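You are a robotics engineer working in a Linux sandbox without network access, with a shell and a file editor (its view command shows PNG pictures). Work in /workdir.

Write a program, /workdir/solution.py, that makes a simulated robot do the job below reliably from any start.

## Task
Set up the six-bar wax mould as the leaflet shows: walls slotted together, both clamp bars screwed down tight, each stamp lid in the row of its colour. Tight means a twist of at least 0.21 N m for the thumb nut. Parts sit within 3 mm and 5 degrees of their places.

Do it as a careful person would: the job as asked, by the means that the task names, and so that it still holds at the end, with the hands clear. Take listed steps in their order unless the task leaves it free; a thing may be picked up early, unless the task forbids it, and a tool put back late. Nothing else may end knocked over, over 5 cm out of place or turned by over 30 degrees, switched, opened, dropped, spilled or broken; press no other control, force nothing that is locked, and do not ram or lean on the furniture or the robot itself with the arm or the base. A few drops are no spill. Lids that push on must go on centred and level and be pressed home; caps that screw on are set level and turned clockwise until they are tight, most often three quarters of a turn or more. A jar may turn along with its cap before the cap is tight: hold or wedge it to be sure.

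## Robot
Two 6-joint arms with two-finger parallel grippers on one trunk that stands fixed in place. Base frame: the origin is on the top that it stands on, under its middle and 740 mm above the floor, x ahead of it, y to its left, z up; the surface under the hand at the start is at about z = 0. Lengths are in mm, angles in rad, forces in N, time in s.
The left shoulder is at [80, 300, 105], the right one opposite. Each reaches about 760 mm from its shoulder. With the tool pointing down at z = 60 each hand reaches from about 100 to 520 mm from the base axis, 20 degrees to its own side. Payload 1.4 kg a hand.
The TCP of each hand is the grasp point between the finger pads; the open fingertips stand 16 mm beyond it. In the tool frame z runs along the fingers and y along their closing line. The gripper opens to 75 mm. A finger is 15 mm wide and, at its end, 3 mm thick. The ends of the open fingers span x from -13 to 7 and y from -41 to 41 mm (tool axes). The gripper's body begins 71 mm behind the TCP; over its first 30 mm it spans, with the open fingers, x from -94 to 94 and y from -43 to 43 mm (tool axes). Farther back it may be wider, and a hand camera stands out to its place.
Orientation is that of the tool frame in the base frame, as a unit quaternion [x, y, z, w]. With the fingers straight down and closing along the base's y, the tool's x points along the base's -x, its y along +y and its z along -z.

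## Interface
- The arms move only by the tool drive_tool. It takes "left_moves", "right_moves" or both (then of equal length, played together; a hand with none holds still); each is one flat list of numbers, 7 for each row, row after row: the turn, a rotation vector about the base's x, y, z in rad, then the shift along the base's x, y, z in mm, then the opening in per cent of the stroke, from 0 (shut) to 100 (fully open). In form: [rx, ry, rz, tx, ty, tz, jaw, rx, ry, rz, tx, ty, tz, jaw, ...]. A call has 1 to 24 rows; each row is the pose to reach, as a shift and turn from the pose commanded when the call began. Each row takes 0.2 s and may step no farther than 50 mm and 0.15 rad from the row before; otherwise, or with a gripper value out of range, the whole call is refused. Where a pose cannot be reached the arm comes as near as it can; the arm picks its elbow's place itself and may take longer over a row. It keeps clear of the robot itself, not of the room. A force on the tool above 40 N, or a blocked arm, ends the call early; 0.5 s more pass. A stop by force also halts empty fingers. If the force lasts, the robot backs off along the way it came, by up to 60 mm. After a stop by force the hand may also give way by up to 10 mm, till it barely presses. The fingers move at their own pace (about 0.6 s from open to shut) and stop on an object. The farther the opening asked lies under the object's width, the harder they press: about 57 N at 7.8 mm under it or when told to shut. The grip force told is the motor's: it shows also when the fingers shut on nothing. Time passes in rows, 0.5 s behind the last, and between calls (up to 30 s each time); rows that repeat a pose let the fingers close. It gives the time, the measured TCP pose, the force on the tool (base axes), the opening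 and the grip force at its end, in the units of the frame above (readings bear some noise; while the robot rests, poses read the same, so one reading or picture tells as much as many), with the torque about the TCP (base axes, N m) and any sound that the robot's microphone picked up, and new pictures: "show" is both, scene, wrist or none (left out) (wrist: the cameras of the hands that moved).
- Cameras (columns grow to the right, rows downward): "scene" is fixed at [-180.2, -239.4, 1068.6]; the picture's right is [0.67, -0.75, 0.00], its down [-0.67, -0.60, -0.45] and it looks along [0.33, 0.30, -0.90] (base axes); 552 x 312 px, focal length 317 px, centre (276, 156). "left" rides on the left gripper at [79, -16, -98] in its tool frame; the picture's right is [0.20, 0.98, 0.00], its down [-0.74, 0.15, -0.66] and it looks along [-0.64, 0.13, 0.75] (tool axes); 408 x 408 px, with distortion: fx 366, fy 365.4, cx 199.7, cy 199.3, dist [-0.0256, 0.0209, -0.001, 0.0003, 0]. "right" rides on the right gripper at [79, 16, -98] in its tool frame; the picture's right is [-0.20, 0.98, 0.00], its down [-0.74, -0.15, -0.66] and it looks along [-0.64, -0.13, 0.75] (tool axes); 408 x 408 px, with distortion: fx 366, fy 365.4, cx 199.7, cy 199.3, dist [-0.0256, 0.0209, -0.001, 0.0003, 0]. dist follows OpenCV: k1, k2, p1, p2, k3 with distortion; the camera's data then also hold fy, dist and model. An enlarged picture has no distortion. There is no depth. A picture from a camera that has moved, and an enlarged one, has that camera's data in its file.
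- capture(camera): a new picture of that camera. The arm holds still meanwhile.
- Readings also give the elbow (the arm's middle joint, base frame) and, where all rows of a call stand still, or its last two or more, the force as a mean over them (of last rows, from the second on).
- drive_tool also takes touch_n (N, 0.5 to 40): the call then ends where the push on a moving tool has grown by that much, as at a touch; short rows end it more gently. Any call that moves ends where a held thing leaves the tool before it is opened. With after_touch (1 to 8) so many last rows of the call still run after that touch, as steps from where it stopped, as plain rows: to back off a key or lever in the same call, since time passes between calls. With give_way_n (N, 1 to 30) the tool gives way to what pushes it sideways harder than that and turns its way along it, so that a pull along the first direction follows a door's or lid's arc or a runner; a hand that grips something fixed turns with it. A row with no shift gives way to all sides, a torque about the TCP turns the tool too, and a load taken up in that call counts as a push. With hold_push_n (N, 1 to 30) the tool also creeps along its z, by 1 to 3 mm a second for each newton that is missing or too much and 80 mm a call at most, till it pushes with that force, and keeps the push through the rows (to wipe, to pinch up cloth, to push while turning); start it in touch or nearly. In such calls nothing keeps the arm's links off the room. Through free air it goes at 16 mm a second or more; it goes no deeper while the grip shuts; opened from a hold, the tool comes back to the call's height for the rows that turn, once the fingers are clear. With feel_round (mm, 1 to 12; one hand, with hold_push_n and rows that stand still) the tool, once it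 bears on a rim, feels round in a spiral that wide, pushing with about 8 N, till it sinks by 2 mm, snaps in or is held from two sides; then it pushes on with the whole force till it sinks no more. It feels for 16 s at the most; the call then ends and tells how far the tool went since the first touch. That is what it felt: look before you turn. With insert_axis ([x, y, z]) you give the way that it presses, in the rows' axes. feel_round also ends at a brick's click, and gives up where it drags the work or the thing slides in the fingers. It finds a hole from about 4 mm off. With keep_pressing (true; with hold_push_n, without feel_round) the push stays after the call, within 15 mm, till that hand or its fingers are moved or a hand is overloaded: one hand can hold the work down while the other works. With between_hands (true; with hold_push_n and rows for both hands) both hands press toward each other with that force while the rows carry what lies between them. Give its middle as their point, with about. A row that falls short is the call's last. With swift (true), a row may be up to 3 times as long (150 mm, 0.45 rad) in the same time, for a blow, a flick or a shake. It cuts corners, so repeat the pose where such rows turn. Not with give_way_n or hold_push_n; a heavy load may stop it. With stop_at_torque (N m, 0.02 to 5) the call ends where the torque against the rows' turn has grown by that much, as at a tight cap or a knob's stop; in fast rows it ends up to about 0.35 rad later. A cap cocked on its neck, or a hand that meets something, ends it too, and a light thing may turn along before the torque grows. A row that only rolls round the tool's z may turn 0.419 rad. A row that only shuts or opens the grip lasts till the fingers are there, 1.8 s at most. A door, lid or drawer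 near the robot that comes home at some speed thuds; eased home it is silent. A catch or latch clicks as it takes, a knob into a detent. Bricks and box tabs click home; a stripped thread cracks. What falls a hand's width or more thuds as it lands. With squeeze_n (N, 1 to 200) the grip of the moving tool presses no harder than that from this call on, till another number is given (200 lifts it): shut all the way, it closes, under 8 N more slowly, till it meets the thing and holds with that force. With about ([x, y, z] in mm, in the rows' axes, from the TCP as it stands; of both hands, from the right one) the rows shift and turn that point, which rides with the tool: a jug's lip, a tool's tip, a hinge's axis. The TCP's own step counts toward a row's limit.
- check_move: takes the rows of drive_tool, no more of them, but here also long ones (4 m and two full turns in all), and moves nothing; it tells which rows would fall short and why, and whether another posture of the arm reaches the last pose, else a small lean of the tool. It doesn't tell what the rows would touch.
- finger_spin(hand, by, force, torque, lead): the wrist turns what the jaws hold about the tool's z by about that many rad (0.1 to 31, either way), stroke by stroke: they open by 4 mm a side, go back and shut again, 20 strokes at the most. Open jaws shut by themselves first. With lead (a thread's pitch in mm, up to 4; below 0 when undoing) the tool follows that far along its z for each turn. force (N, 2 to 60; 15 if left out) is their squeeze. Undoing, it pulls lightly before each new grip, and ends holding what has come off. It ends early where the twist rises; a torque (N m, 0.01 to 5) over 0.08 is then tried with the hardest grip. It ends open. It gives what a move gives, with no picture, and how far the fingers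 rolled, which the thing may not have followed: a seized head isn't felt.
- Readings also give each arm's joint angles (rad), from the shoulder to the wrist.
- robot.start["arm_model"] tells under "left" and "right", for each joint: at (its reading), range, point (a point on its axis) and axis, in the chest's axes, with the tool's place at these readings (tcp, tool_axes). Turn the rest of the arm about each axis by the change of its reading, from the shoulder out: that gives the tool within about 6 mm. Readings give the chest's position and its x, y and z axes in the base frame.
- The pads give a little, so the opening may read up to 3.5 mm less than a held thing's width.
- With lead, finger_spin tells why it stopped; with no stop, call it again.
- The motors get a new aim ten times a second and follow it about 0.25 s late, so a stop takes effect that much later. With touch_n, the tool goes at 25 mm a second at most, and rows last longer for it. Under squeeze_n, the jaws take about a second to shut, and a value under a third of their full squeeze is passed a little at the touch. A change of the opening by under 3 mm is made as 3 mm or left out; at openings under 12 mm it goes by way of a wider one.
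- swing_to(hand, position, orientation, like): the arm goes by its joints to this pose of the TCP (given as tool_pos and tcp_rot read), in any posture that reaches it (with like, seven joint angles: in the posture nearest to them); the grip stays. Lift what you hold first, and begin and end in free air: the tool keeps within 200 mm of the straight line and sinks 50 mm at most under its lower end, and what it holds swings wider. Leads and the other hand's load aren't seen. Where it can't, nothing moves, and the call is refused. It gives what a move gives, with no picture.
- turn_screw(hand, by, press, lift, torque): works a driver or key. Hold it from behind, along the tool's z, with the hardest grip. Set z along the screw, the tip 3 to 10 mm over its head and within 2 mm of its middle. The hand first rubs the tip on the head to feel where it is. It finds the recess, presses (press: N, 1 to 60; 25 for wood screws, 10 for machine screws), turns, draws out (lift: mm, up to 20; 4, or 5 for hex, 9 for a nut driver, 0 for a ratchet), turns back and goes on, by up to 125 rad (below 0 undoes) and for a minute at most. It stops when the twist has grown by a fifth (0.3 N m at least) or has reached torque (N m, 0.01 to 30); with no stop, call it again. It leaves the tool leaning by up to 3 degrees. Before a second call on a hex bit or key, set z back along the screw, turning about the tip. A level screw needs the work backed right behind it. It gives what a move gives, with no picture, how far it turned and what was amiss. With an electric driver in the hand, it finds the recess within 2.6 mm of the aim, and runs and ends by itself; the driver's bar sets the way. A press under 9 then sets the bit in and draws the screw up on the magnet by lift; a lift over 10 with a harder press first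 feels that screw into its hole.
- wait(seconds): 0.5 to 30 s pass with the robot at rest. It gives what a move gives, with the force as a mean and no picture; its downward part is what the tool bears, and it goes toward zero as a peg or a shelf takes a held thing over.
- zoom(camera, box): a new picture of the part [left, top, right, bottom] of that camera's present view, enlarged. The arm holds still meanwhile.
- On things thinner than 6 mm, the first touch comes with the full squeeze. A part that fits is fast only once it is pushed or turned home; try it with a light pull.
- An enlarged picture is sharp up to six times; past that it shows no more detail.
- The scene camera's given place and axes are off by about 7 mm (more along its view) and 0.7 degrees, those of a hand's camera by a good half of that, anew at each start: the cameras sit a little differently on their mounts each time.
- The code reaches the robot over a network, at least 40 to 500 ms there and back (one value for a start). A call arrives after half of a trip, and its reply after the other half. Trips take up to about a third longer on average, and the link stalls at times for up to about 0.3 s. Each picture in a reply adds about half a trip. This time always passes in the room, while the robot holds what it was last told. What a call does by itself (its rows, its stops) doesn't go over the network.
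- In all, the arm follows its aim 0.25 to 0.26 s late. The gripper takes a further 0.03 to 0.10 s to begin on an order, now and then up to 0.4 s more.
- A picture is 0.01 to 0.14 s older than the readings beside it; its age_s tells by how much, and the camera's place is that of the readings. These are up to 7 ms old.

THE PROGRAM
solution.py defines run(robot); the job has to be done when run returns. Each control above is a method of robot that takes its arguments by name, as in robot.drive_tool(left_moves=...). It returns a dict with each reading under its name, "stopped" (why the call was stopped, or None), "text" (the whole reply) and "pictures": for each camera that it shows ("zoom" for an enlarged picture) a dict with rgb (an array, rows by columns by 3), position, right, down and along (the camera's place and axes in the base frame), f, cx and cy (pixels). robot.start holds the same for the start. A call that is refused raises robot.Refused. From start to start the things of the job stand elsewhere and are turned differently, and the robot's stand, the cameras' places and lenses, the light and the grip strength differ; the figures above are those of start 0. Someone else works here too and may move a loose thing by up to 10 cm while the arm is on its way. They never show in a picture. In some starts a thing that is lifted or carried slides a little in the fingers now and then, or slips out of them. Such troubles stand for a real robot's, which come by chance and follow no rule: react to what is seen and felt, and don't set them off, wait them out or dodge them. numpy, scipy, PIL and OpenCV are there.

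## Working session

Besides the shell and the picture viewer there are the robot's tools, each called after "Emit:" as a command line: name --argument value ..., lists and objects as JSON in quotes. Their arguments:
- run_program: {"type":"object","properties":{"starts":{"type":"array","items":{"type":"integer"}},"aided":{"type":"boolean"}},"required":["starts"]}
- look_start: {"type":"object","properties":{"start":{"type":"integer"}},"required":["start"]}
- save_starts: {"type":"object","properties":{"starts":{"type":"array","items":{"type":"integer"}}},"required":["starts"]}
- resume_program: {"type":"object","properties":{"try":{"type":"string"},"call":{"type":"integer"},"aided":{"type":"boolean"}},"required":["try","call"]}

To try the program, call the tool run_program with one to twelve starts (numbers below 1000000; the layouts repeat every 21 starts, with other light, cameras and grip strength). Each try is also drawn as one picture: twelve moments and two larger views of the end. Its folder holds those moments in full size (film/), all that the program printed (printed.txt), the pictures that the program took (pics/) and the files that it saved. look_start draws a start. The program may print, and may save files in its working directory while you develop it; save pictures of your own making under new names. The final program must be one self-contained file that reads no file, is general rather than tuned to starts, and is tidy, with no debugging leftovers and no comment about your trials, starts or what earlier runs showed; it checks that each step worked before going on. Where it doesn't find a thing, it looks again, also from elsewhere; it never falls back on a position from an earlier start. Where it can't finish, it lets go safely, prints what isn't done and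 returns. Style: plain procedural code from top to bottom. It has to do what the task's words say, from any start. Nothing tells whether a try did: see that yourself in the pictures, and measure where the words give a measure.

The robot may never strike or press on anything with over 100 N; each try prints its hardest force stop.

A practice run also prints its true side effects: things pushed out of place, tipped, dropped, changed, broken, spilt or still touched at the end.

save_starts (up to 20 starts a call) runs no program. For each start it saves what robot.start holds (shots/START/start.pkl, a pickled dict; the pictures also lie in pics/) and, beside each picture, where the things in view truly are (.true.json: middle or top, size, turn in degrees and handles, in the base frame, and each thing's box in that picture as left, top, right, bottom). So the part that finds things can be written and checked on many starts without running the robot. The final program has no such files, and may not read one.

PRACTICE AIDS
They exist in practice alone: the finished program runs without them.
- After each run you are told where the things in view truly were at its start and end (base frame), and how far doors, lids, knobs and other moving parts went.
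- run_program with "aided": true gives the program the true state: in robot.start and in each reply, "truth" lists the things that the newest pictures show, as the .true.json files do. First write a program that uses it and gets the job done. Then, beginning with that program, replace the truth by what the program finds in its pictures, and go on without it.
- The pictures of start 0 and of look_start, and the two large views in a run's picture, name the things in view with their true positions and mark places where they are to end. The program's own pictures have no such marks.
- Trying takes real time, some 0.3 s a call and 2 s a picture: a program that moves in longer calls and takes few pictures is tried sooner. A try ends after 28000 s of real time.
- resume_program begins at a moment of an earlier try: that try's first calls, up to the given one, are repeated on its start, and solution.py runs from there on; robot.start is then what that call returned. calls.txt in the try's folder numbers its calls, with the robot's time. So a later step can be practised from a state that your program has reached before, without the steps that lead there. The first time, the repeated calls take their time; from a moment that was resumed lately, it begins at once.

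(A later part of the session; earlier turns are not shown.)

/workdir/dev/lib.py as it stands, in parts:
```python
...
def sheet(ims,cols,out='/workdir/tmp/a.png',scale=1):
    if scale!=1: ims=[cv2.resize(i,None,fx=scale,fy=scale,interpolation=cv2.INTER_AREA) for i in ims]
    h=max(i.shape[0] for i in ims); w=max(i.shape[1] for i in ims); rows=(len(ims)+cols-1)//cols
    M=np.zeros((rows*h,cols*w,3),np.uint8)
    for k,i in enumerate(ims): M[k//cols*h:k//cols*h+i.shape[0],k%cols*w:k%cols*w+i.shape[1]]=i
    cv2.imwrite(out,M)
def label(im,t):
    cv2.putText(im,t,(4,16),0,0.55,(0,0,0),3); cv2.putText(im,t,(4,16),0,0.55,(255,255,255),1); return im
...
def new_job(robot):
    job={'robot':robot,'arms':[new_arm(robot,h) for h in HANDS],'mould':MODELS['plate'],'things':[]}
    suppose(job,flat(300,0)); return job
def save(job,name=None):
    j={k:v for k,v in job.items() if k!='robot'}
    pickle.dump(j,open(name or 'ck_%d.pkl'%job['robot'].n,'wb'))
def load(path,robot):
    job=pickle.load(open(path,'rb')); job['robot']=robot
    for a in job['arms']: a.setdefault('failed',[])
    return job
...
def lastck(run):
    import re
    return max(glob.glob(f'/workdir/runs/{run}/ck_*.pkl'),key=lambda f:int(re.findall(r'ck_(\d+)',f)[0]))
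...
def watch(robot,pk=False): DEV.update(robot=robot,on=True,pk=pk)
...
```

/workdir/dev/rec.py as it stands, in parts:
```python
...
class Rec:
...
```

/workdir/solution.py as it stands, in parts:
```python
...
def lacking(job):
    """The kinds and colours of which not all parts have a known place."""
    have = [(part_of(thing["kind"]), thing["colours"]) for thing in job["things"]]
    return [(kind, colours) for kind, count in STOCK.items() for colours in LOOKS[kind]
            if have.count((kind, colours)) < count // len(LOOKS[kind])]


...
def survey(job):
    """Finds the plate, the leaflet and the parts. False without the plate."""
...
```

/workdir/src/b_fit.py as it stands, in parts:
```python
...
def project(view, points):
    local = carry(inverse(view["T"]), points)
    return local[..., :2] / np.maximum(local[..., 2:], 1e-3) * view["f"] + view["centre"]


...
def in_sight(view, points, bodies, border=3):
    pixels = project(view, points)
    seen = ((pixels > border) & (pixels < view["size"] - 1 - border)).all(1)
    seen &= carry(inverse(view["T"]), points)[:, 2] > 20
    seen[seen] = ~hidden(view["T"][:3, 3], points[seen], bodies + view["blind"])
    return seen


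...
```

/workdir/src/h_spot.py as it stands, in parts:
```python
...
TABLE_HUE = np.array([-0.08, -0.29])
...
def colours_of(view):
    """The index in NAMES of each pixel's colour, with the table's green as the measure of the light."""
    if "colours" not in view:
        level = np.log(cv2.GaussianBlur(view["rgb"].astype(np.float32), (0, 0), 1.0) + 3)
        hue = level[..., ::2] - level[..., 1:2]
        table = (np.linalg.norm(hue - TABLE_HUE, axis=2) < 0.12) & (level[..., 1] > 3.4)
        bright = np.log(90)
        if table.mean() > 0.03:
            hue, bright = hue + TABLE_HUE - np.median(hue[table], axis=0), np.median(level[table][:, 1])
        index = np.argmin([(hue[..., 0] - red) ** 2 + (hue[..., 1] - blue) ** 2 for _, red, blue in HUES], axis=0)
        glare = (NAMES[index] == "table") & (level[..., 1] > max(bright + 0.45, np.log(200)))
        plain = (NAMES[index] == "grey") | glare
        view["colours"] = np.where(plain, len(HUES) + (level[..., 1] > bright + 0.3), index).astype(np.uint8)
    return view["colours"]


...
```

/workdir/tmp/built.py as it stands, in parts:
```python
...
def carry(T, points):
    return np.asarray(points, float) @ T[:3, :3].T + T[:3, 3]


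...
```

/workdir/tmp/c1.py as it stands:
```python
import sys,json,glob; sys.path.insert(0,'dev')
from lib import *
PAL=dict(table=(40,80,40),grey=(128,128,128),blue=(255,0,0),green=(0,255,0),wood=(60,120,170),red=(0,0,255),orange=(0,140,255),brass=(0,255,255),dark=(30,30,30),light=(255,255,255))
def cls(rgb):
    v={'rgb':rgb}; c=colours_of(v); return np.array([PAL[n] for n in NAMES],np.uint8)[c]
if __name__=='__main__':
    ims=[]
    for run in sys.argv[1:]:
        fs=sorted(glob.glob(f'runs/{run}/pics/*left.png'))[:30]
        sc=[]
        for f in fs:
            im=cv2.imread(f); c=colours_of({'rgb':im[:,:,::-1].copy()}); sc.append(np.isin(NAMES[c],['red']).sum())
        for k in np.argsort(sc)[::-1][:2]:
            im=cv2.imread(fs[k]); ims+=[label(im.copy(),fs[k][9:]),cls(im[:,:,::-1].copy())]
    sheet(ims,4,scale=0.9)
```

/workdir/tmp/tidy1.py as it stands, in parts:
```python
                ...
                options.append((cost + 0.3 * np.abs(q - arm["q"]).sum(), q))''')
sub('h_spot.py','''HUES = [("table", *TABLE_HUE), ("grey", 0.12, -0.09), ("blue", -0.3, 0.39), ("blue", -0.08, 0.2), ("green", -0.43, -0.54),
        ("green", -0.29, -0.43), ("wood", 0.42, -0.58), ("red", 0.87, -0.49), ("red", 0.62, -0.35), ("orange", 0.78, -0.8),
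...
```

Emit:
save_starts --starts '[240,241,242,243,244,245,246,247,248,249,250,251,252,253,254,255,256,257,258,259]'

```text
shots/240: start.pkl, pics/000_scene.true.json, pics/000_right.true.json, pics/000_left.true.json
shots/241: start.pkl, pics/000_scene.true.json, pics/000_right.true.json, pics/000_left.true.json
shots/242: start.pkl, pics/000_scene.true.json, pics/000_right.true.json, pics/000_left.true.json
shots/243: start.pkl, pics/000_scene.true.json, pics/000_right.true.json, pics/000_left.true.json
shots/244: start.pkl, pics/000_scene.true.json, pics/000_right.true.json, pics/000_left.true.json
shots/245: start.pkl, pics/000_scene.true.json, pics/000_right.true.json, pics/000_left.true.json
shots/246: start.pkl, pics/000_scene.true.json, pics/000_right.true.json, pics/000_left.true.json
shots/247: start.pkl, pics/000_scene.true.json, pics/000_right.true.json, pics/000_left.true.json
shots/248: start.pkl, pics/000_scene.true.json, pics/000_right.true.json, pics/000_left.true.json
shots/249: start.pkl, pics/000_scene.true.json, pics/000_right.true.json, pics/000_left.true.json
shots/250: start.pkl, pics/000_scene.true.json, pics/000_right.true.json, pics/000_left.true.json
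shots/251: start.pkl, pics/000_scene.true.json, pics/000_right.true.json, pics/000_left.true.json
shots/252: start.pkl, pics/000_scene.true.json, pics/000_right.true.json, pics/000_left.true.json
shots/253: start.pkl, pics/000_scene.true.json, pics/000_right.true.json, pics/000_left.true.json
shots/254: start.pkl, pics/000_scene.true.json, pics/000_right.true.json, pics/000_left.true.json
shots/255: start.pkl, pics/000_scene.true.json, pics/000_right.true.json, pics/000_left.true.json
shots/256: start.pkl, pics/000_scene.true.json, pics/000_right.true.json, pics/000_left.true.json
shots/257: start.pkl, pics/000_scene.true.json, pics/000_right.true.json, pics/000_left.true.json
shots/258: start.pkl, pics/000_scene.true.json, pics/000_right.true.json, pics/000_left.true.json
shots/259: start.pkl, pics/000_scene.true.json, pics/000_right.true.json, pics/000_left.true.json
```

Emit:
save_starts --starts '[260,261,262,263,264,265,266,267,268,269,270,271,272,273,274,275,276,277,278,279]'

```text
shots/260: start.pkl, pics/000_scene.true.json, pics/000_right.true.json, pics/000_left.true.json
shots/261: start.pkl, pics/000_scene.true.json, pics/000_right.true.json, pics/000_left.true.json
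shots/262: start.pkl, pics/000_scene.true.json, pics/000_right.true.json, pics/000_left.true.json
shots/263: start.pkl, pics/000_scene.true.json, pics/000_right.true.json, pics/000_left.true.json
shots/264: start.pkl, pics/000_scene.true.json, pics/000_right.true.json, pics/000_left.true.json
shots/265: start.pkl, pics/000_scene.true.json, pics/000_right.true.json, pics/000_left.true.json
shots/266: start.pkl, pics/000_scene.true.json, pics/000_right.true.json, pics/000_left.true.json
shots/267: start.pkl, pics/000_scene.true.json, pics/000_right.true.json, pics/000_left.true.json
shots/268: start.pkl, pics/000_scene.true.json, pics/000_right.true.json, pics/000_left.true.json
shots/269: start.pkl, pics/000_scene.true.json, pics/000_right.true.json, pics/000_left.true.json
shots/270: start.pkl, pics/000_scene.true.json, pics/000_right.true.json, pics/000_left.true.json
shots/271: start.pkl, pics/000_scene.true.json, pics/000_right.true.json, pics/000_left.true.json
shots/272: start.pkl, pics/000_scene.true.json, pics/000_right.true.json, pics/000_left.true.json
shots/273: start.pkl, pics/000_scene.true.json, pics/000_right.true.json, pics/000_left.true.json
shots/274: start.pkl, pics/000_scene.true.json, pics/000_right.true.json, pics/000_left.true.json
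shots/275: start.pkl, pics/000_scene.true.json, pics/000_right.true.json, pics/000_left.true.json
shots/276: start.pkl, pics/000_scene.true.json, pics/000_right.true.json, pics/000_left.true.json
shots/277: start.pkl, pics/000_scene.true.json, pics/000_right.true.json, pics/000_left.true.json
shots/278: start.pkl, pics/000_scene.true.json, pics/000_right.true.json, pics/000_left.true.json
shots/279: start.pkl, pics/000_scene.true.json, pics/000_right.true.json, pics/000_left.true.json
```

Emit:
save_starts --starts '[280,281,282,283,284,285,286,287,288,289,290,291,292,293,294,295,296,297,298,299]'

```text
shots/280: start.pkl, pics/000_scene.true.json, pics/000_right.true.json, pics/000_left.true.json
shots/281: start.pkl, pics/000_scene.true.json, pics/000_right.true.json, pics/000_left.true.json
shots/282: start.pkl, pics/000_scene.true.json, pics/000_right.true.json, pics/000_left.true.json
shots/283: start.pkl, pics/000_scene.true.json, pics/000_right.true.json, pics/000_left.true.json
shots/284: start.pkl, pics/000_scene.true.json, pics/000_right.true.json, pics/000_left.true.json
shots/285: start.pkl, pics/000_scene.true.json, pics/000_right.true.json, pics/000_left.true.json
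shots/286: start.pkl, pics/000_scene.true.json, pics/000_right.true.json, pics/000_left.true.json
shots/287: start.pkl, pics/000_scene.true.json, pics/000_right.true.json, pics/000_left.true.json
shots/288: start.pkl, pics/000_scene.true.json, pics/000_right.true.json, pics/000_left.true.json
shots/289: start.pkl, pics/000_scene.true.json, pics/000_right.true.json, pics/000_left.true.json
shots/290: start.pkl, pics/000_scene.true.json, pics/000_right.true.json, pics/000_left.true.json
shots/291: start.pkl, pics/000_scene.true.json, pics/000_right.true.json, pics/000_left.true.json
shots/292: start.pkl, pics/000_scene.true.json, pics/000_right.true.json, pics/000_left.true.json
shots/293: start.pkl, pics/000_scene.true.json, pics/000_right.true.json, pics/000_left.true.json
shots/294: start.pkl, pics/000_scene.true.json, pics/000_right.true.json, pics/000_left.true.json
shots/295: start.pkl, pics/000_scene.true.json, pics/000_right.true.json, pics/000_left.true.json
shots/296: start.pkl, pics/000_scene.true.json, pics/000_right.true.json, pics/000_left.true.json
shots/297: start.pkl, pics/000_scene.true.json, pics/000_right.true.json, pics/000_left.true.json
shots/298: start.pkl, pics/000_scene.true.json, pics/000_right.true.json, pics/000_left.true.json
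shots/299: start.pkl, pics/000_scene.true.json, pics/000_right.true.json, pics/000_left.true.json
```

```bash
cd /workdir; cat > tmp/c3.py <<'EOF'
import sys,json,glob,re; sys.path.insert(0,'dev')
from lib import *
def hues(rgb):
    level=np.log(cv2.GaussianBlur(rgb.astype(np.float32),(0,0),1.0)+3); return level[...,::2]-level[...,1:2],level[...,1]
P={int(d.split('/')[1]):d+'/pics' for d in glob.glob('shots/[0-9]*') if os.path.exists(d+'/pics/000_left.png')}
for r in sorted(glob.glob('runs/0[45][0468]_start*')): P.setdefault(int(r.split('start')[1]),r+'/pics')
out=[]
for s,d in sorted(P.items()):
    row=[s]
    for cam in ('left','right'):
        im=cv2.imread(f'{d}/000_{cam}.png')[:,:,::-1]
        h,l=hues(im); g=-(h[...,0]+h[...,1])/2; w=(h[...,0]-h[...,1])/2
        m=(g>0.09)&(g<0.3)&(w>-0.1)&(w<0.35)&(l>3.4)
        c=np.median(h[m],axis=0) if m.mean()>.01 else np.array([np.nan]*2)
        G=im[...,1].astype(np.float32); noise=np.median(np.abs(cv2.Laplacian(G,-1)))/3
        gr=np.hypot(cv2.Sobel(cv2.GaussianBlur(G,(0,0),.7),-1,1,0),cv2.Sobel(cv2.GaussianBlur(G,(0,0),.7),-1,0,1)); g2=np.hypot(cv2.Sobel(cv2.GaussianBlur(G,(0,0),2.5),-1,1,0),cv2.Sobel(cv2.GaussianBlur(G,(0,0),2.5),-1,0,1))
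        row+=[(c[0]-c[1])/2,-(c[0]+c[1])/2,m.mean(),np.exp(np.median(l[m])) if m.any() else 0,noise,np.quantile(gr,.997)/np.quantile(g2,.997)]
    out.append(row)
out=np.array(out); np.save('tmp/light.npy',out); np.set_printoptions(linewidth=200)
print(len(out)); print(np.nanquantile(out[:,1:],[0,.05,.5,.95,1],axis=0))
for k,n in enumerate('Lwarm Lgreen Lshare Lbright Lnoise Lsharp Rwarm Rgreen Rshare Rbright Rnoise Rsharp'.split()):
    if 'share' in n: continue
    o=out[np.isfinite(out[:,k+1])]; o=o[np.argsort(o[:,k+1])]; print(n,'low',[(int(a),round(b,2)) for a,b in o[:4][:,[0,k+1]].tolist()],'high',[(int(a),round(b,2)) for a,b in o[::-1][:5][:,[0,k+1]].tolist()])
EOF
python3 tmp/c3.py
```

```text
206
[[  0.04   0.16   0.02  34.9    0.67   1.72  -0.02   0.16   0.41  60.71   0.67   1.75]
 [  0.1    0.18   0.03  45.13   0.67   1.87   0.07   0.17   0.43  74.98   0.67   1.95]
 [  0.15   0.2    0.18  68.11   1.     2.16   0.12   0.19   0.57  88.83   1.     2.8 ]
 [  0.2    0.23   0.49  89.42   1.67   2.45   0.16   0.21   0.72 105.83   1.67   3.48]
 [  0.27   0.25   0.54 102.94   2.     2.7    0.22   0.23   0.78 128.84   2.     3.81]]
Lwarm low [(14, 0.04), (107, 0.05), (97, 0.05), (108, 0.07)] high [(141, 0.27), (144, 0.24), (291, 0.22), (63, 0.22), (294, 0.21)]
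Lgreen low [(118, 0.16), (13, 0.17), (120, 0.17), (248, 0.17)] high [(63, 0.25), (21, 0.24), (221, 0.24), (42, 0.23), (59, 0.23)]
Lbright low [(63, 34.9), (42, 40.7), (281, 41.47), (105, 41.69)] high [(10, 102.94), (234, 97.6), (220, 95.48), (241, 95.27), (297, 95.12)]
Lnoise low [(0, 0.67), (1, 0.67), (7, 0.67), (5, 0.67)] high [(287, 2.0), (223, 2.0), (60, 2.0), (8, 2.0), (293, 1.67)]
Lsharp low [(29, 1.72), (63, 1.79), (110, 1.81), (270, 1.84)] high [(208, 2.7), (261, 2.55), (111, 2.54), (292, 2.53), (31, 2.53)]
Rwarm low [(25, -0.02), (228, 0.04), (252, 0.06), (210, 0.06)] high [(6, 0.22), (229, 0.21), (110, 0.21), (238, 0.19), (19, 0.18)]
Rgreen low [(248, 0.16), (288, 0.17), (228, 0.17), (226, 0.17)] high [(25, 0.23), (285, 0.22), (114, 0.22), (261, 0.22), (215, 0.22)]
Rbright low [(298, 60.71), (242, 62.67), (257, 68.49), (227, 71.62)] high [(0, 128.84), (6, 116.81), (76, 113.11), (108, 111.66), (268, 110.43)]
Rnoise low [(3, 0.67), (5, 0.67), (10, 0.67), (8, 0.67)] high [(232, 2.0), (215, 2.0), (1, 2.0), (264, 1.67), (260, 1.67)]
Rsharp low [(103, 1.75), (60, 1.77), (82, 1.82), (102, 1.84)] high [(279, 3.81), (7, 3.67), (287, 3.6), (4, 3.58), (12, 3.58)]
```

```bash
cd /workdir; cat > tmp/e1.py <<'EOF'
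import sys; sys.path.insert(0,'dev'); from ed import sub
sub('h_spot.py','''        table = (np.linalg.norm(hue - TABLE_HUE, axis=2) < 0.12) & (level[..., 1] > 3.4)
''','''        warmth, green = (hue[..., 0] - hue[..., 1]) / 2, -(hue[..., 0] + hue[..., 1]) / 2
        table = (np.abs(warmth - 0.12) < 0.24) & (np.abs(green - 0.2) < 0.1) & (level[..., 1] > 3.2)
''')
EOF
python3 tmp/e1.py; cat > dev/surv.py <<'EOF'
import sys; sys.path.insert(0,'/workdir/dev')
import lib
from rec import Rec
def run(robot):
    robot=Rec(robot); lib.watch(robot); job=lib.new_job(robot)
    ok=lib.survey(job); lib.save(job); print(ok,'calls',robot.n,'lacking',lib.lacking(job),[t['kind'] for t in job['things'] if t['kind'] in lib.FALLEN])
EOF
cp dev/surv.py solution.py
```

```text
(no output)
```

Emit:
run_program --starts '[141,144,291,294,229,25,228,298,242,281]' --aided true

```text
start 141: the program ran to its end; ended at 239 s after 171 calls; force stops 0; side effects: none; picture: runs/064_start141/film.png
truly, at the start (base frame, mm): long mould wall middle [376.0, 412.0, 21.0], turned 0.0 degrees; long mould wall middle [376.0, 448.0, 21.0], turned 0.0 degrees; long mould wall middle [376.0, 484.0, 21.0], turned 0.0 degrees; short mould wall middle [376.0, 520.0, 18.0], turned 0.0 degrees; short mould wall middle [376.0, 556.0, 18.0], turned 0.0 degrees; short mould wall middle [305.0, 681.0, 14.0], turned 10.0 degrees; short mould wall middle [376.0, 628.0, 18.0], turned 0.0 degrees; clamp bar middle [189.0, 199.0, 6.0], turned -93.0 degrees; clamp bar middle [250.0, 231.0, 6.0], turned -86.0 degrees; stamp lid middle [495.0, -83.0, 16.0], turned -72.0 degrees; stamp lid middle [125.0, -156.0, 16.0], turned -67.0 degrees; stamp lid middle [322.0, -208.0, 16.0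], turned -16.0 degrees; stamp lid middle [297.0, -49.0, 16.0], turned -85.0 degrees; stamp lid middle [391.0, -76.0, 16.0], turned -96.0 degrees; stamp lid middle [534.0, -216.0, 16.0], turned -47.0 degrees; thumb nut middle [228.0, 15.0, 9.0], turned -102.0 degrees
truly, at the end (base frame, mm): long mould wall middle [376.0, 412.0, 21.0], turned 0.0 degrees; long mould wall middle [376.0, 448.0, 21.0], turned 0.0 degrees; long mould wall middle [376.0, 484.0, 21.0], turned 0.0 degrees; short mould wall middle [376.0, 520.0, 18.0], turned 0.0 degrees; short mould wall middle [376.0, 556.0, 18.0], turned 0.0 degrees; short mould wall middle [305.0, 681.0, 14.0], turned 10.0 degrees; short mould wall middle [376.0, 628.0, 18.0], turned 0.0 degrees; clamp bar middle [189.0, 199.0, 6.0], turned -93.0 degrees; clamp bar middle [250.0, 231.0, 6.0], turned -86.0 degrees; stamp lid middle [495.0, -83.0, 16.0], turned -72.0 degrees; stamp lid middle [125.0, -156.0, 16.0], turned -67.0 degrees; stamp lid middle [322.0, -208.0, 16.0], turned -16.0 degrees; stamp lid middle [297.0, -49.0, 16.0], turned -85.0 degrees; stamp lid middle [391.0, -76.0, 16.0], turned -96.0 degrees; stamp lid middle [534.0, -216.0, 16.0], turned -47.0 degrees; thumb nut middle [228.0, 15.0, 9.0], turned -102.0 degrees
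True calls 171 lacking [] []

start 144: the program ran to its end; ended at 547 s after 301 calls; force stops 0; side effects: none; picture: runs/064_start144/film.png
truly, at the start (base frame, mm): long mould wall middle [376.0, 512.0, 21.0], turned 0.0 degrees; long mould wall middle [376.0, 548.0, 21.0], turned 0.0 degrees; long mould wall middle [376.0, 584.0, 21.0], turned 0.0 degrees; short mould wall middle [376.0, 620.0, 18.0], turned 0.0 degrees; short mould wall middle [464.0, 842.0, 14.0], turned 131.0 degrees; short mould wall middle [376.0, 692.0, 18.0], turned 0.0 degrees; short mould wall middle [376.0, 728.0, 18.0], turned 0.0 degrees; clamp bar middle [126.0, 467.0, 6.0], turned -175.0 degrees; clamp bar middle [254.0, 237.0, 6.0], turned 95.0 degrees; stamp lid middle [511.0, -16.0, 16.0], turned 6.0 degrees; stamp lid middle [231.0, -161.0, 16.0], turned -156.0 degrees; stamp lid middle [353.0, -154.0, 16.0], turned -73.0 degrees; stamp lid middle [230.0, -13.0, 16.0], turned -38.0 degrees; stamp lid middle [134.0, 126.0, 16.0], turned -109.0 degrees; stamp lid middle [644.0, -59.0, 16.0], turned 139.0 degrees; thumb nut middle [339.0, 25.0, 9.0], turned 130.0 degrees
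truly, at the end (base frame, mm): long mould wall middle [376.0, 512.0, 21.0], turned 0.0 degrees; long mould wall middle [376.0, 548.0, 21.0], turned 0.0 degrees; long mould wall middle [376.0, 584.0, 21.0], turned 0.0 degrees; short mould wall middle [376.0, 620.0, 18.0], turned 0.0 degrees; short mould wall middle [464.0, 842.0, 14.0], turned 131.0 degrees; short mould wall middle [376.0, 692.0, 18.0], turned 0.0 degrees; short mould wall middle [376.0, 728.0, 18.0], turned 0.0 degrees; clamp bar middle [126.0, 467.0, 6.0], turned -175.0 degrees; clamp bar middle [254.0, 237.0, 6.0], turned 95.0 degrees; stamp lid middle [511.0, -16.0, 16.0], turned 6.0 degrees; stamp lid middle [231.0, -161.0, 16.0], turned -156.0 degrees; stamp lid middle [353.0, -154.0, 16.0], turned -73.0 degrees; stamp lid middle [230.0, -13.0, 16.0], turned -38.0 degrees; stamp lid middle [134.0, 126.0, 16.0], turned -109.0 degrees; stamp lid middle [644.0, -59.0, 16.0], turned 139.0 degrees; thumb nut middle [339.0, 25.0, 9.0], turned 130.0 degrees
True calls 301 lacking [] []

start 291: the program ran to its end; ended at 270 s after 175 calls; force stops 0; side effects: none; picture: runs/064_start291/film.png
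truly, at the start (base frame, mm): long mould wall middle [376.0, 512.0, 21.0], turned 0.0 degrees; long mould wall middle [376.0, 548.0, 21.0], turned 0.0 degrees; long mould wall middle [376.0, 584.0, 21.0], turned 0.0 degrees; short mould wall middle [376.0, 620.0, 18.0], turned 0.0 degrees; short mould wall middle [464.0, 842.0, 14.0], turned 131.0 degrees; short mould wall middle [376.0, 692.0, 18.0], turned 0.0 degrees; short mould wall middle [376.0, 728.0, 18.0], turned 0.0 degrees; clamp bar middle [126.0, 467.0, 6.0], turned -175.0 degrees; clamp bar middle [254.0, 237.0, 6.0], turned 95.0 degrees; stamp lid middle [511.0, -16.0, 16.0], turned 6.0 degrees; stamp lid middle [231.0, -161.0, 16.0], turned -156.0 degrees; stamp lid middle [353.0, -154.0, 16.0], turned -73.0 degrees; stamp lid middle [230.0, -13.0, 16.0], turned -38.0 degrees; stamp lid middle [134.0, 126.0, 16.0], turned -109.0 degrees; stamp lid middle [644.0, -59.0, 16.0], turned 139.0 degrees; thumb nut middle [339.0, 25.0, 9.0], turned 130.0 degrees
truly, at the end (base frame, mm): long mould wall middle [376.0, 512.0, 21.0], turned 0.0 degrees; long mould wall middle [376.0, 548.0, 21.0], turned 0.0 degrees; long mould wall middle [376.0, 584.0, 21.0], turned 0.0 degrees; short mould wall middle [376.0, 620.0, 18.0], turned 0.0 degrees; short mould wall middle [464.0, 842.0, 14.0], turned 131.0 degrees; short mould wall middle [376.0, 692.0, 18.0], turned 0.0 degrees; short mould wall middle [376.0, 728.0, 18.0], turned 0.0 degrees; clamp bar middle [126.0, 467.0, 6.0], turned -175.0 degrees; clamp bar middle [254.0, 237.0, 6.0], turned 95.0 degrees; stamp lid middle [511.0, -16.0, 16.0], turned 6.0 degrees; stamp lid middle [231.0, -161.0, 16.0], turned -156.0 degrees; stamp lid middle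 [353.0, -154.0, 16.0], turned -73.0 degrees; stamp lid middle [230.0, -13.0, 16.0], turned -38.0 degrees; stamp lid middle [134.0, 126.0, 16.0], turned -109.0 degrees; stamp lid middle [644.0, -59.0, 16.0], turned 139.0 degrees; thumb nut middle [339.0, 25.0, 9.0], turned 130.0 degrees
True calls 175 lacking [] []

start 294: the program ran to its end; ended at 282 s after 198 calls; force stops 0; side effects: none; picture: runs/064_start294/film.png
truly, at the start (base frame, mm): long mould wall middle [376.0, 412.0, 21.0], turned 0.0 degrees; long mould wall middle [376.0, 448.0, 21.0], turned 0.0 degrees; long mould wall middle [376.0, 484.0, 21.0], turned 0.0 degrees; short mould wall middle [195.0, 479.0, 14.0], turned 90.0 degrees; short mould wall middle [524.0, 248.0, 14.0], turned -86.0 degrees; short mould wall middle [425.0, 728.0, 14.0], turned -38.0 degrees; clamp bar middle [207.0, 194.0, 6.0], turned -92.0 degrees; clamp bar middle [254.0, 187.0, 6.0], turned -90.0 degrees; stamp lid middle [465.0, -47.0, 16.0], turned -87.0 degrees; stamp lid middle [120.0, 108.0, 16.0], turned -74.0 degrees; stamp lid middle [308.0, -273.0, 16.0], turned 102.0 degrees; stamp lid middle [71.0, -137.0, 16.0], turned -152.0 degrees; stamp lid middle [339.0, -57.0, 16.0], turned -62.0 degrees; stamp lid middle [576.0, -173.0, 16.0], turned -131.0 degrees; thumb nut middle [234.0, -39.0, 9.0], turned 11.0 degrees; leaflet middle [650.0, 113.0, 133.0], turned -89.0 degrees
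truly, at the end (base frame, mm): long mould wall middle [376.0, 412.0, 21.0], turned 0.0 degrees; long mould wall middle [376.0, 448.0, 21.0], turned 0.0 degrees; long mould wall middle [376.0, 484.0, 21.0], turned 0.0 degrees; short mould wall middle [195.0, 479.0, 14.0], turned 90.0 degrees; short mould wall middle [524.0, 248.0, 14.0], turned -86.0 degrees; short mould wall middle [425.0, 728.0, 14.0], turned -38.0 degrees; clamp bar middle [207.0, 194.0, 6.0], turned -92.0 degrees; clamp bar middle [254.0, 187.0, 6.0], turned -90.0 degrees; stamp lid middle [465.0, -47.0, 16.0], turned -87.0 degrees; stamp lid middle [120.0, 108.0, 16.0], turned -74.0 degrees; stamp lid middle [308.0, -273.0, 16.0], turned 102.0 degrees; stamp lid middle [71.0, -137.0, 16.0], turned -152.0 degrees; stamp lid middle [339.0, -57.0, 16.0], turned -62.0 degrees; stamp lid middle [576.0, -173.0, 16.0], turned -131.0 degrees; thumb nut middle [234.0, -39.0, 9.0], turned 11.0 degrees; leaflet middle [650.0, 113.0, 133.0], turned -89.0 degrees
True calls 198 lacking [] []

start 229: the program ran to its end; ended at 246 s after 165 calls; force stops 0; side effects: none; picture: runs/064_start229/film.png
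truly, at the start (base frame, mm): long mould wall middle [376.0, 412.0, 21.0], turned 0.0 degrees; long mould wall middle [376.0, 448.0, 21.0], turned 0.0 degrees; long mould wall middle [376.0, 484.0, 21.0], turned 0.0 degrees; short mould wall middle [376.0, 520.0, 18.0], turned 0.0 degrees; short mould wall middle [376.0, 556.0, 18.0], turned 0.0 degrees; short mould wall middle [376.0, 592.0, 18.0], turned 0.0 degrees; short mould wall middle [325.0, 710.0, 14.0], turned 179.0 degrees; clamp bar middle [176.0, 311.0, 6.0], turned 94.0 degrees; clamp bar middle [265.0, 182.0, 6.0], turned -90.0 degrees; stamp lid middle [528.0, -67.0, 16.0], turned -91.0 degrees; stamp lid middle [217.0, -51.0, 16.0], turned 87.0 degrees; stamp lid middle [395.0, -146.0, 16.0], turned -78.0 degrees; stamp lid middle [400.0, -19.0, 16.0], turned -14.0 degrees; stamp lid middle [78.0, -140.0, 16.0], turned -139.0 degrees; stamp lid middle [559.0, -186.0, 16.0], turned 59.0 degrees; thumb nut middle [290.0, -90.0, 9.0], turned 88.0 degrees
truly, at the end (base frame, mm): long mould wall middle [376.0, 412.0, 21.0], turned 0.0 degrees; long mould wall middle [376.0, 448.0, 21.0], turned 0.0 degrees; long mould wall middle [376.0, 484.0, 21.0], turned 0.0 degrees; short mould wall middle [376.0, 520.0, 18.0], turned 0.0 degrees; short mould wall middle [376.0, 556.0, 18.0], turned 0.0 degrees; short mould wall middle [376.0, 592.0, 18.0], turned 0.0 degrees; short mould wall middle [325.0, 710.0, 14.0], turned 179.0 degrees; clamp bar middle [176.0, 311.0, 6.0], turned 94.0 degrees; clamp bar middle [265.0, 182.0, 6.0], turned -90.0 degrees; stamp lid middle [528.0, -67.0, 16.0], turned -91.0 degrees; stamp lid middle [217.0, -51.0, 16.0], turned 87.0 degrees; stamp lid middle [395.0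, -146.0, 16.0], turned -78.0 degrees; stamp lid middle [400.0, -19.0, 16.0], turned -14.0 degrees; stamp lid middle [78.0, -140.0, 16.0], turned -139.0 degrees; stamp lid middle [559.0, -186.0, 16.0], turned 59.0 degrees; thumb nut middle [290.0, -90.0, 9.0], turned 88.0 degrees
True calls 165 lacking [] []

start 25: the program ran to its end; ended at 278 s after 174 calls; force stops 0; side effects: none; picture: runs/064_start25/film.png
truly, at the start (base frame, mm): long mould wall middle [376.0, 212.0, 21.0], turned 0.0 degrees; long mould wall middle [376.0, 248.0, 21.0], turned 0.0 degrees; long mould wall middle [376.0, 284.0, 21.0], turned 0.0 degrees; short mould wall middle [305.0, 520.0, 14.0], turned -139.0 degrees; short mould wall middle [376.0, 356.0, 18.0], turned 0.0 degrees; short mould wall middle [376.0, 392.0, 18.0], turned 0.0 degrees; short mould wall middle [376.0, 428.0, 18.0], turned 0.0 degrees; clamp bar middle [185.0, 13.0, 6.0], turned -86.0 degrees; clamp bar middle [106.0, -43.0, 6.0], turned -98.0 degrees; stamp lid middle [383.0, -412.0, 16.0], turned 4.0 degrees; stamp lid middle [278.0, -417.0, 16.0], turned -84.0 degrees; stamp lid middle [654.0, -266.0, 16.0], turned -112.0 degrees; stamp lid middle [306.0, -240.0, 16.0], turned 95.0 degrees; stamp lid middle [397.0, -265.0, 16.0], turned -102.0 degrees; stamp lid middle [575.0, -396.0, 16.0], turned 48.0 degrees; thumb nut middle [250.0, 24.0, 9.0], turned 171.0 degrees
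truly, at the end (base frame, mm): long mould wall middle [376.0, 212.0, 21.0], turned 0.0 degrees; long mould wall middle [376.0, 248.0, 21.0], turned 0.0 degrees; long mould wall middle [376.0, 284.0, 21.0], turned 0.0 degrees; short mould wall middle [305.0, 520.0, 14.0], turned -139.0 degrees; short mould wall middle [376.0, 356.0, 18.0], turned 0.0 degrees; short mould wall middle [376.0, 392.0, 18.0], turned 0.0 degrees; short mould wall middle [376.0, 428.0, 18.0], turned 0.0 degrees; clamp bar middle [185.0, 13.0, 6.0], turned -86.0 degrees; clamp bar middle [106.0, -43.0, 6.0], turned -98.0 degrees; stamp lid middle [383.0, -412.0, 16.0], turned 4.0 degrees; stamp lid middle [278.0, -417.0, 16.0], turned -84.0 degrees; stamp lid middle [654.0, -266.0, 16.0], turned -112.0 degrees; stamp lid middle [306.0, -240.0, 16.0], turned 95.0 degrees; stamp lid middle [397.0, -265.0, 16.0], turned -102.0 degrees
True calls 174 lacking [] []

start 228: the program ran to its end; ended at 241 s after 173 calls; force stops 0; side effects: none; picture: runs/064_start228/film.png
truly, at the start (base frame, mm): long mould wall middle [376.0, 512.0, 21.0], turned 0.0 degrees; long mould wall middle [376.0, 548.0, 21.0], turned 0.0 degrees; long mould wall middle [376.0, 584.0, 21.0], turned 0.0 degrees; short mould wall middle [376.0, 620.0, 18.0], turned 0.0 degrees; short mould wall middle [464.0, 842.0, 14.0], turned 131.0 degrees; short mould wall middle [376.0, 692.0, 18.0], turned 0.0 degrees; short mould wall middle [376.0, 728.0, 18.0], turned 0.0 degrees; clamp bar middle [126.0, 467.0, 6.0], turned -175.0 degrees; clamp bar middle [254.0, 237.0, 6.0], turned 95.0 degrees; stamp lid middle [231.0, -161.0, 16.0], turned -156.0 degrees; stamp lid middle [353.0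, -154.0, 16.0], turned -73.0 degrees; stamp lid middle [230.0, -13.0, 16.0], turned -38.0 degrees; stamp lid middle [134.0, 126.0, 16.0], turned -109.0 degrees; stamp lid middle [644.0, -59.0, 16.0], turned 139.0 degrees; thumb nut middle [339.0, 25.0, 9.0], turned 130.0 degrees; thumb nut middle [147.0, 308.0, 9.0], turned -126.0 degrees
truly, at the end (base frame, mm): long mould wall middle [376.0, 512.0, 21.0], turned 0.0 degrees; long mould wall middle [376.0, 548.0, 21.0], turned 0.0 degrees; long mould wall middle [376.0, 584.0, 21.0], turned 0.0 degrees; short mould wall middle [376.0, 620.0, 18.0], turned 0.0 degrees; short mould wall middle [464.0, 842.0, 14.0], turned 131.0 degrees; short mould wall middle [376.0, 692.0, 18.0], turned 0.0 degrees; short mould wall middle [376.0, 728.0, 18.0], turned 0.0 degrees; clamp bar middle [126.0, 467.0, 6.0], turned -175.0 degrees; clamp bar middle [254.0, 237.0, 6.0], turned 95.0 degrees; stamp lid middle [231.0, -161.0, 16.0], turned -156.0 degrees; stamp lid middle [353.0, -154.0, 16.0], turned -73.0 degrees; stamp lid middle [230.0, -13.0, 16.0], turned -38.0 degrees; stamp lid middle [134.0, 126.0, 16.0], turned -109.0 degrees; stamp lid middle [644.0, -59.0, 16.0], turned 139.0 degrees; thumb nut middle [147.0, 308.0, 9.0], turned -126.0 degrees
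True calls 173 lacking [] []

start 298: the program ran to its end; ended at 429 s after 208 calls; force stops 0; side effects: none; picture: runs/064_start298/film.png
truly, at the start (base frame, mm): long mould wall middle [376.0, 212.0, 21.0], turned 0.0 degrees; long mould wall middle [376.0, 248.0, 21.0], turned 0.0 degrees; long mould wall middle [376.0, 284.0, 21.0], turned 0.0 degrees; short mould wall middle [305.0, 520.0, 14.0], turned -139.0 degrees; short mould wall middle [376.0, 356.0, 18.0], turned 0.0 degrees; short mould wall middle [376.0, 392.0, 18.0], turned 0.0 degrees; short mould wall middle [376.0, 428.0, 18.0], turned 0.0 degrees; clamp bar middle [185.0, 13.0, 6.0], turned -86.0 degrees; clamp bar middle [106.0, -43.0, 6.0], turned -98.0 degrees; stamp lid middle [383.0, -412.0, 16.0], turned 4.0 degrees; stamp lid middle [278.0, -417.0, 16.0], turned -84.0 degrees; stamp lid middle [654.0, -266.0, 16.0], turned -112.0 degrees; stamp lid middle [306.0, -240.0, 16.0], turned 95.0 degrees; stamp lid middle [397.0, -265.0, 16.0], turned -102.0 degrees; stamp lid middle [575.0, -396.0, 16.0], turned 48.0 degrees; thumb nut middle [250.0, 24.0, 9.0], turned 171.0 degrees
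truly, at the end (base frame, mm): long mould wall middle [376.0, 212.0, 21.0], turned 0.0 degrees; long mould wall middle [376.0, 248.0, 21.0], turned 0.0 degrees; long mould wall middle [376.0, 284.0, 21.0], turned 0.0 degrees; short mould wall middle [305.0, 520.0, 14.0], turned -139.0 degrees; short mould wall middle [376.0, 356.0, 18.0], turned 0.0 degrees; short mould wall middle [376.0, 392.0, 18.0], turned 0.0 degrees; short mould wall middle [376.0, 428.0, 18.0], turned 0.0 degrees; clamp bar middle [185.0, 13.0, 6.0], turned -86.0 degrees; clamp bar middle [106.0, -43.0, 6.0], turned -98.0 degrees; stamp lid middle [383.0, -412.0, 16.0], turned 4.0 degrees; stamp lid middle [278.0, -417.0, 16.0], turned -84.0 degrees; stamp lid middle [654.0, -266.0, 16.0], turned -112.0 degrees; stamp lid middle [306.0, -240.0, 16.0], turned 95.0 degrees; stamp lid middle [397.0, -265.0, 16.0], turned -102.0 degrees; stamp lid middle [575.0, -396.0, 16.0], turned 48.0 degrees; thumb nut middle [176.0, -217.0, 9.0], turned 41.0 degrees
True calls 208 lacking [] []

start 242: the program ran to its end; ended at 372 s after 196 calls; force stops 0; side effects: none; picture: runs/064_start242/film.png
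truly, at the start (base frame, mm): long mould wall middle [376.0, 212.0, 21.0], turned 0.0 degrees; long mould wall middle [376.0, 248.0, 21.0], turned 0.0 degrees; long mould wall middle [376.0, 284.0, 21.0], turned 0.0 degrees; short mould wall middle [346.0, 503.0, 14.0], turned -144.0 degrees; short mould wall middle [376.0, 356.0, 18.0], turned 0.0 degrees; short mould wall middle [376.0, 392.0, 18.0], turned 0.0 degrees; short mould wall middle [376.0, 428.0, 18.0], turned 0.0 degrees; clamp bar middle [109.0, 67.0, 6.0], turned -98.0 degrees; clamp bar middle [221.0, -10.0, 6.0], turned -103.0 degrees; stamp lid middle [498.0, -257.0, 16.0], turned -98.0 degrees; stamp lid middle [244.0, -432.0, 16.0], turned 156.0 degrees; stamp lid middle [486.0, -500.0, 16.0], turned -20.0 degrees; stamp lid middle [254.0, -243.0, 16.0], turned 14.0 degrees; stamp lid middle [407.0, -236.0, 16.0], turned -82.0 degrees; stamp lid middle [368.0, -369.0, 16.0], turned -42.0 degrees; thumb nut middle [116.0, -184.0, 9.0], turned 134.0 degrees
truly, at the end (base frame, mm): long mould wall middle [376.0, 212.0, 21.0], turned 0.0 degrees; long mould wall middle [376.0, 248.0, 21.0], turned 0.0 degrees; long mould wall middle [376.0, 284.0, 21.0], turned 0.0 degrees; short mould wall middle [346.0, 503.0, 14.0], turned -144.0 degrees; short mould wall middle [376.0, 356.0, 18.0], turned 0.0 degrees; short mould wall middle [376.0, 392.0, 18.0], turned 0.0 degrees; short mould wall middle [376.0, 428.0, 18.0], turned 0.0 degrees; clamp bar middle [109.0, 67.0, 6.0], turned -98.0 degrees; clamp bar middle [221.0, -10.0, 6.0], turned -103.0 degrees; stamp lid middle [498.0, -257.0, 16.0], turned -98.0 degrees; stamp lid middle [244.0, -432.0, 16.0], turned 156.0 degrees; stamp lid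 middle [486.0, -500.0, 16.0], turned -20.0 degrees; stamp lid middle [254.0, -243.0, 16.0], turned 14.0 degrees; stamp lid middle [407.0, -236.0, 16.0], turned -82.0 degrees; thumb nut middle [235.0, -318.0, 9.0], turned 122.0 degrees
True calls 196 lacking [] []

start 281: the program ran to its end; ended at 275 s after 180 calls; force stops 0; side effects: none; picture: runs/064_start281/film.png
truly, at the start (base frame, mm): long mould wall middle [376.0, 412.0, 21.0], turned 0.0 degrees; long mould wall middle [376.0, 448.0, 21.0], turned 0.0 degrees; long mould wall middle [376.0, 484.0, 21.0], turned 0.0 degrees; short mould wall middle [397.0, 707.0, 14.0], turned 140.0 degrees; short mould wall middle [376.0, 556.0, 18.0], turned 0.0 degrees; short mould wall middle [376.0, 592.0, 18.0], turned 0.0 degrees; short mould wall middle [376.0, 628.0, 18.0], turned 0.0 degrees; clamp bar middle [119.0, 65.0, 6.0], turned 89.0 degrees; clamp bar middle [248.0, 220.0, 6.0], turned -90.0 degrees; stamp lid middle [347.0, -161.0, 16.0], turned -166.0 degrees; stamp lid middle [315.0, -261.0, 16.0], turned -2.0 degrees; stamp lid middle [274.0, -35.0, 16.0], turned -16.0 degrees; stamp lid middle [378.0, -22.0, 16.0], turned 102.0 degrees; stamp lid middle [646.0, -90.0, 16.0], turned -5.0 degrees; thumb nut middle [470.0, -134.0, 9.0], turned -117.0 degrees; leaflet middle [659.0, 172.0, 133.0], turned -92.0 degrees
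truly, at the end (base frame, mm): long mould wall middle [376.0, 412.0, 21.0], turned 0.0 degrees; long mould wall middle [376.0, 448.0, 21.0], turned 0.0 degrees; long mould wall middle [376.0, 484.0, 21.0], turned 0.0 degrees; short mould wall middle [397.0, 707.0, 14.0], turned 140.0 degrees; short mould wall middle [376.0, 556.0, 18.0], turned 0.0 degrees; short mould wall middle [376.0, 592.0, 18.0], turned 0.0 degrees; short mould wall middle [376.0, 628.0, 18.0], turned 0.0 degrees; clamp bar middle [119.0, 65.0, 6.0], turned 89.0 degrees; clamp bar middle [248.0, 220.0, 6.0], turned -90.0 degrees; stamp lid middle [347.0, -161.0, 16.0], turned -166.0 degrees; stamp lid middle [315.0, -261.0, 16.0], turned -2.0 degrees; stamp lid middle [378.0, -22.0, 16.0], turned 102.0 degrees; thumb nut middle [470.0, -134.0, 9.0], turned -117.0 degrees; leaflet middle [659.0, 172.0, 133.0], turned -92.0 degrees
True calls 180 lacking [] []
```

```bash
cd /workdir; grep -h "survey\|found" runs/064_start*/log.txt | cut -c1-130; cat > tmp/c4.py <<'EOF'
import sys; sys.path.insert(0,'dev'); sys.path.insert(0,'tmp')
from lib import *
from c1 import cls
ims=[]
for run in sys.argv[1:]:
    V=pickle.load(open(f'runs/{run}/views.pkl','rb')); job=pickle.load(open(lastck(run),'rb'))
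    P=carry(job['plate'],(-25,390,20)); d=[np.linalg.norm(project(v,P[None])[0]-[200,150]) if in_sight(v,P[None],[])[0] else 1e9 for v in V]
    for k in np.argsort(d)[:2]:
        ims+=[label(np.ascontiguousarray(V[k]['rgb'][:,:,::-1]),run+' %d'%k),cls(V[k]['rgb'])]
sheet(ims,4,scale=0.9)
EOF
python3 tmp/c4.py 064_start144 064_start141 064_start294
```

```text
171   survey views 53 lacking [] [('orange', 'red'), ('green',), ('blue',)]
168   survey views 52 lacking [('short wall', ('red', 'orange'))] [('orange', 'red'), ('green',), ('blue',)]
301   found short wall [468.79 841.38   0.  ] -50.0
173   survey views 53 lacking [] [('orange', 'red'), ('green',), ('blue',)]
165   survey views 51 lacking [] [('orange', 'red'), ('green',), ('blue',)]
196   survey views 59 lacking [] [('orange', 'red'), ('green',), ('blue',)]
174   survey views 53 lacking [] [('orange', 'red'), ('green',), ('blue',)]
180   survey views 55 lacking [] [('orange', 'red'), ('green',), ('blue',)]
175   survey views 54 lacking [] [('orange', 'red'), ('green',), ('blue',)]
198   survey views 61 lacking [] [('orange', 'red'), ('green',), ('blue',)]
198   survey views 60 lacking [('nut', ('brass', 'wood', 'light', 'orange'))] [('orange', 'red'), ('green',), ('blue',)]
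208   found nut [ 176.84 -220.24    0.  ] -27.1
```

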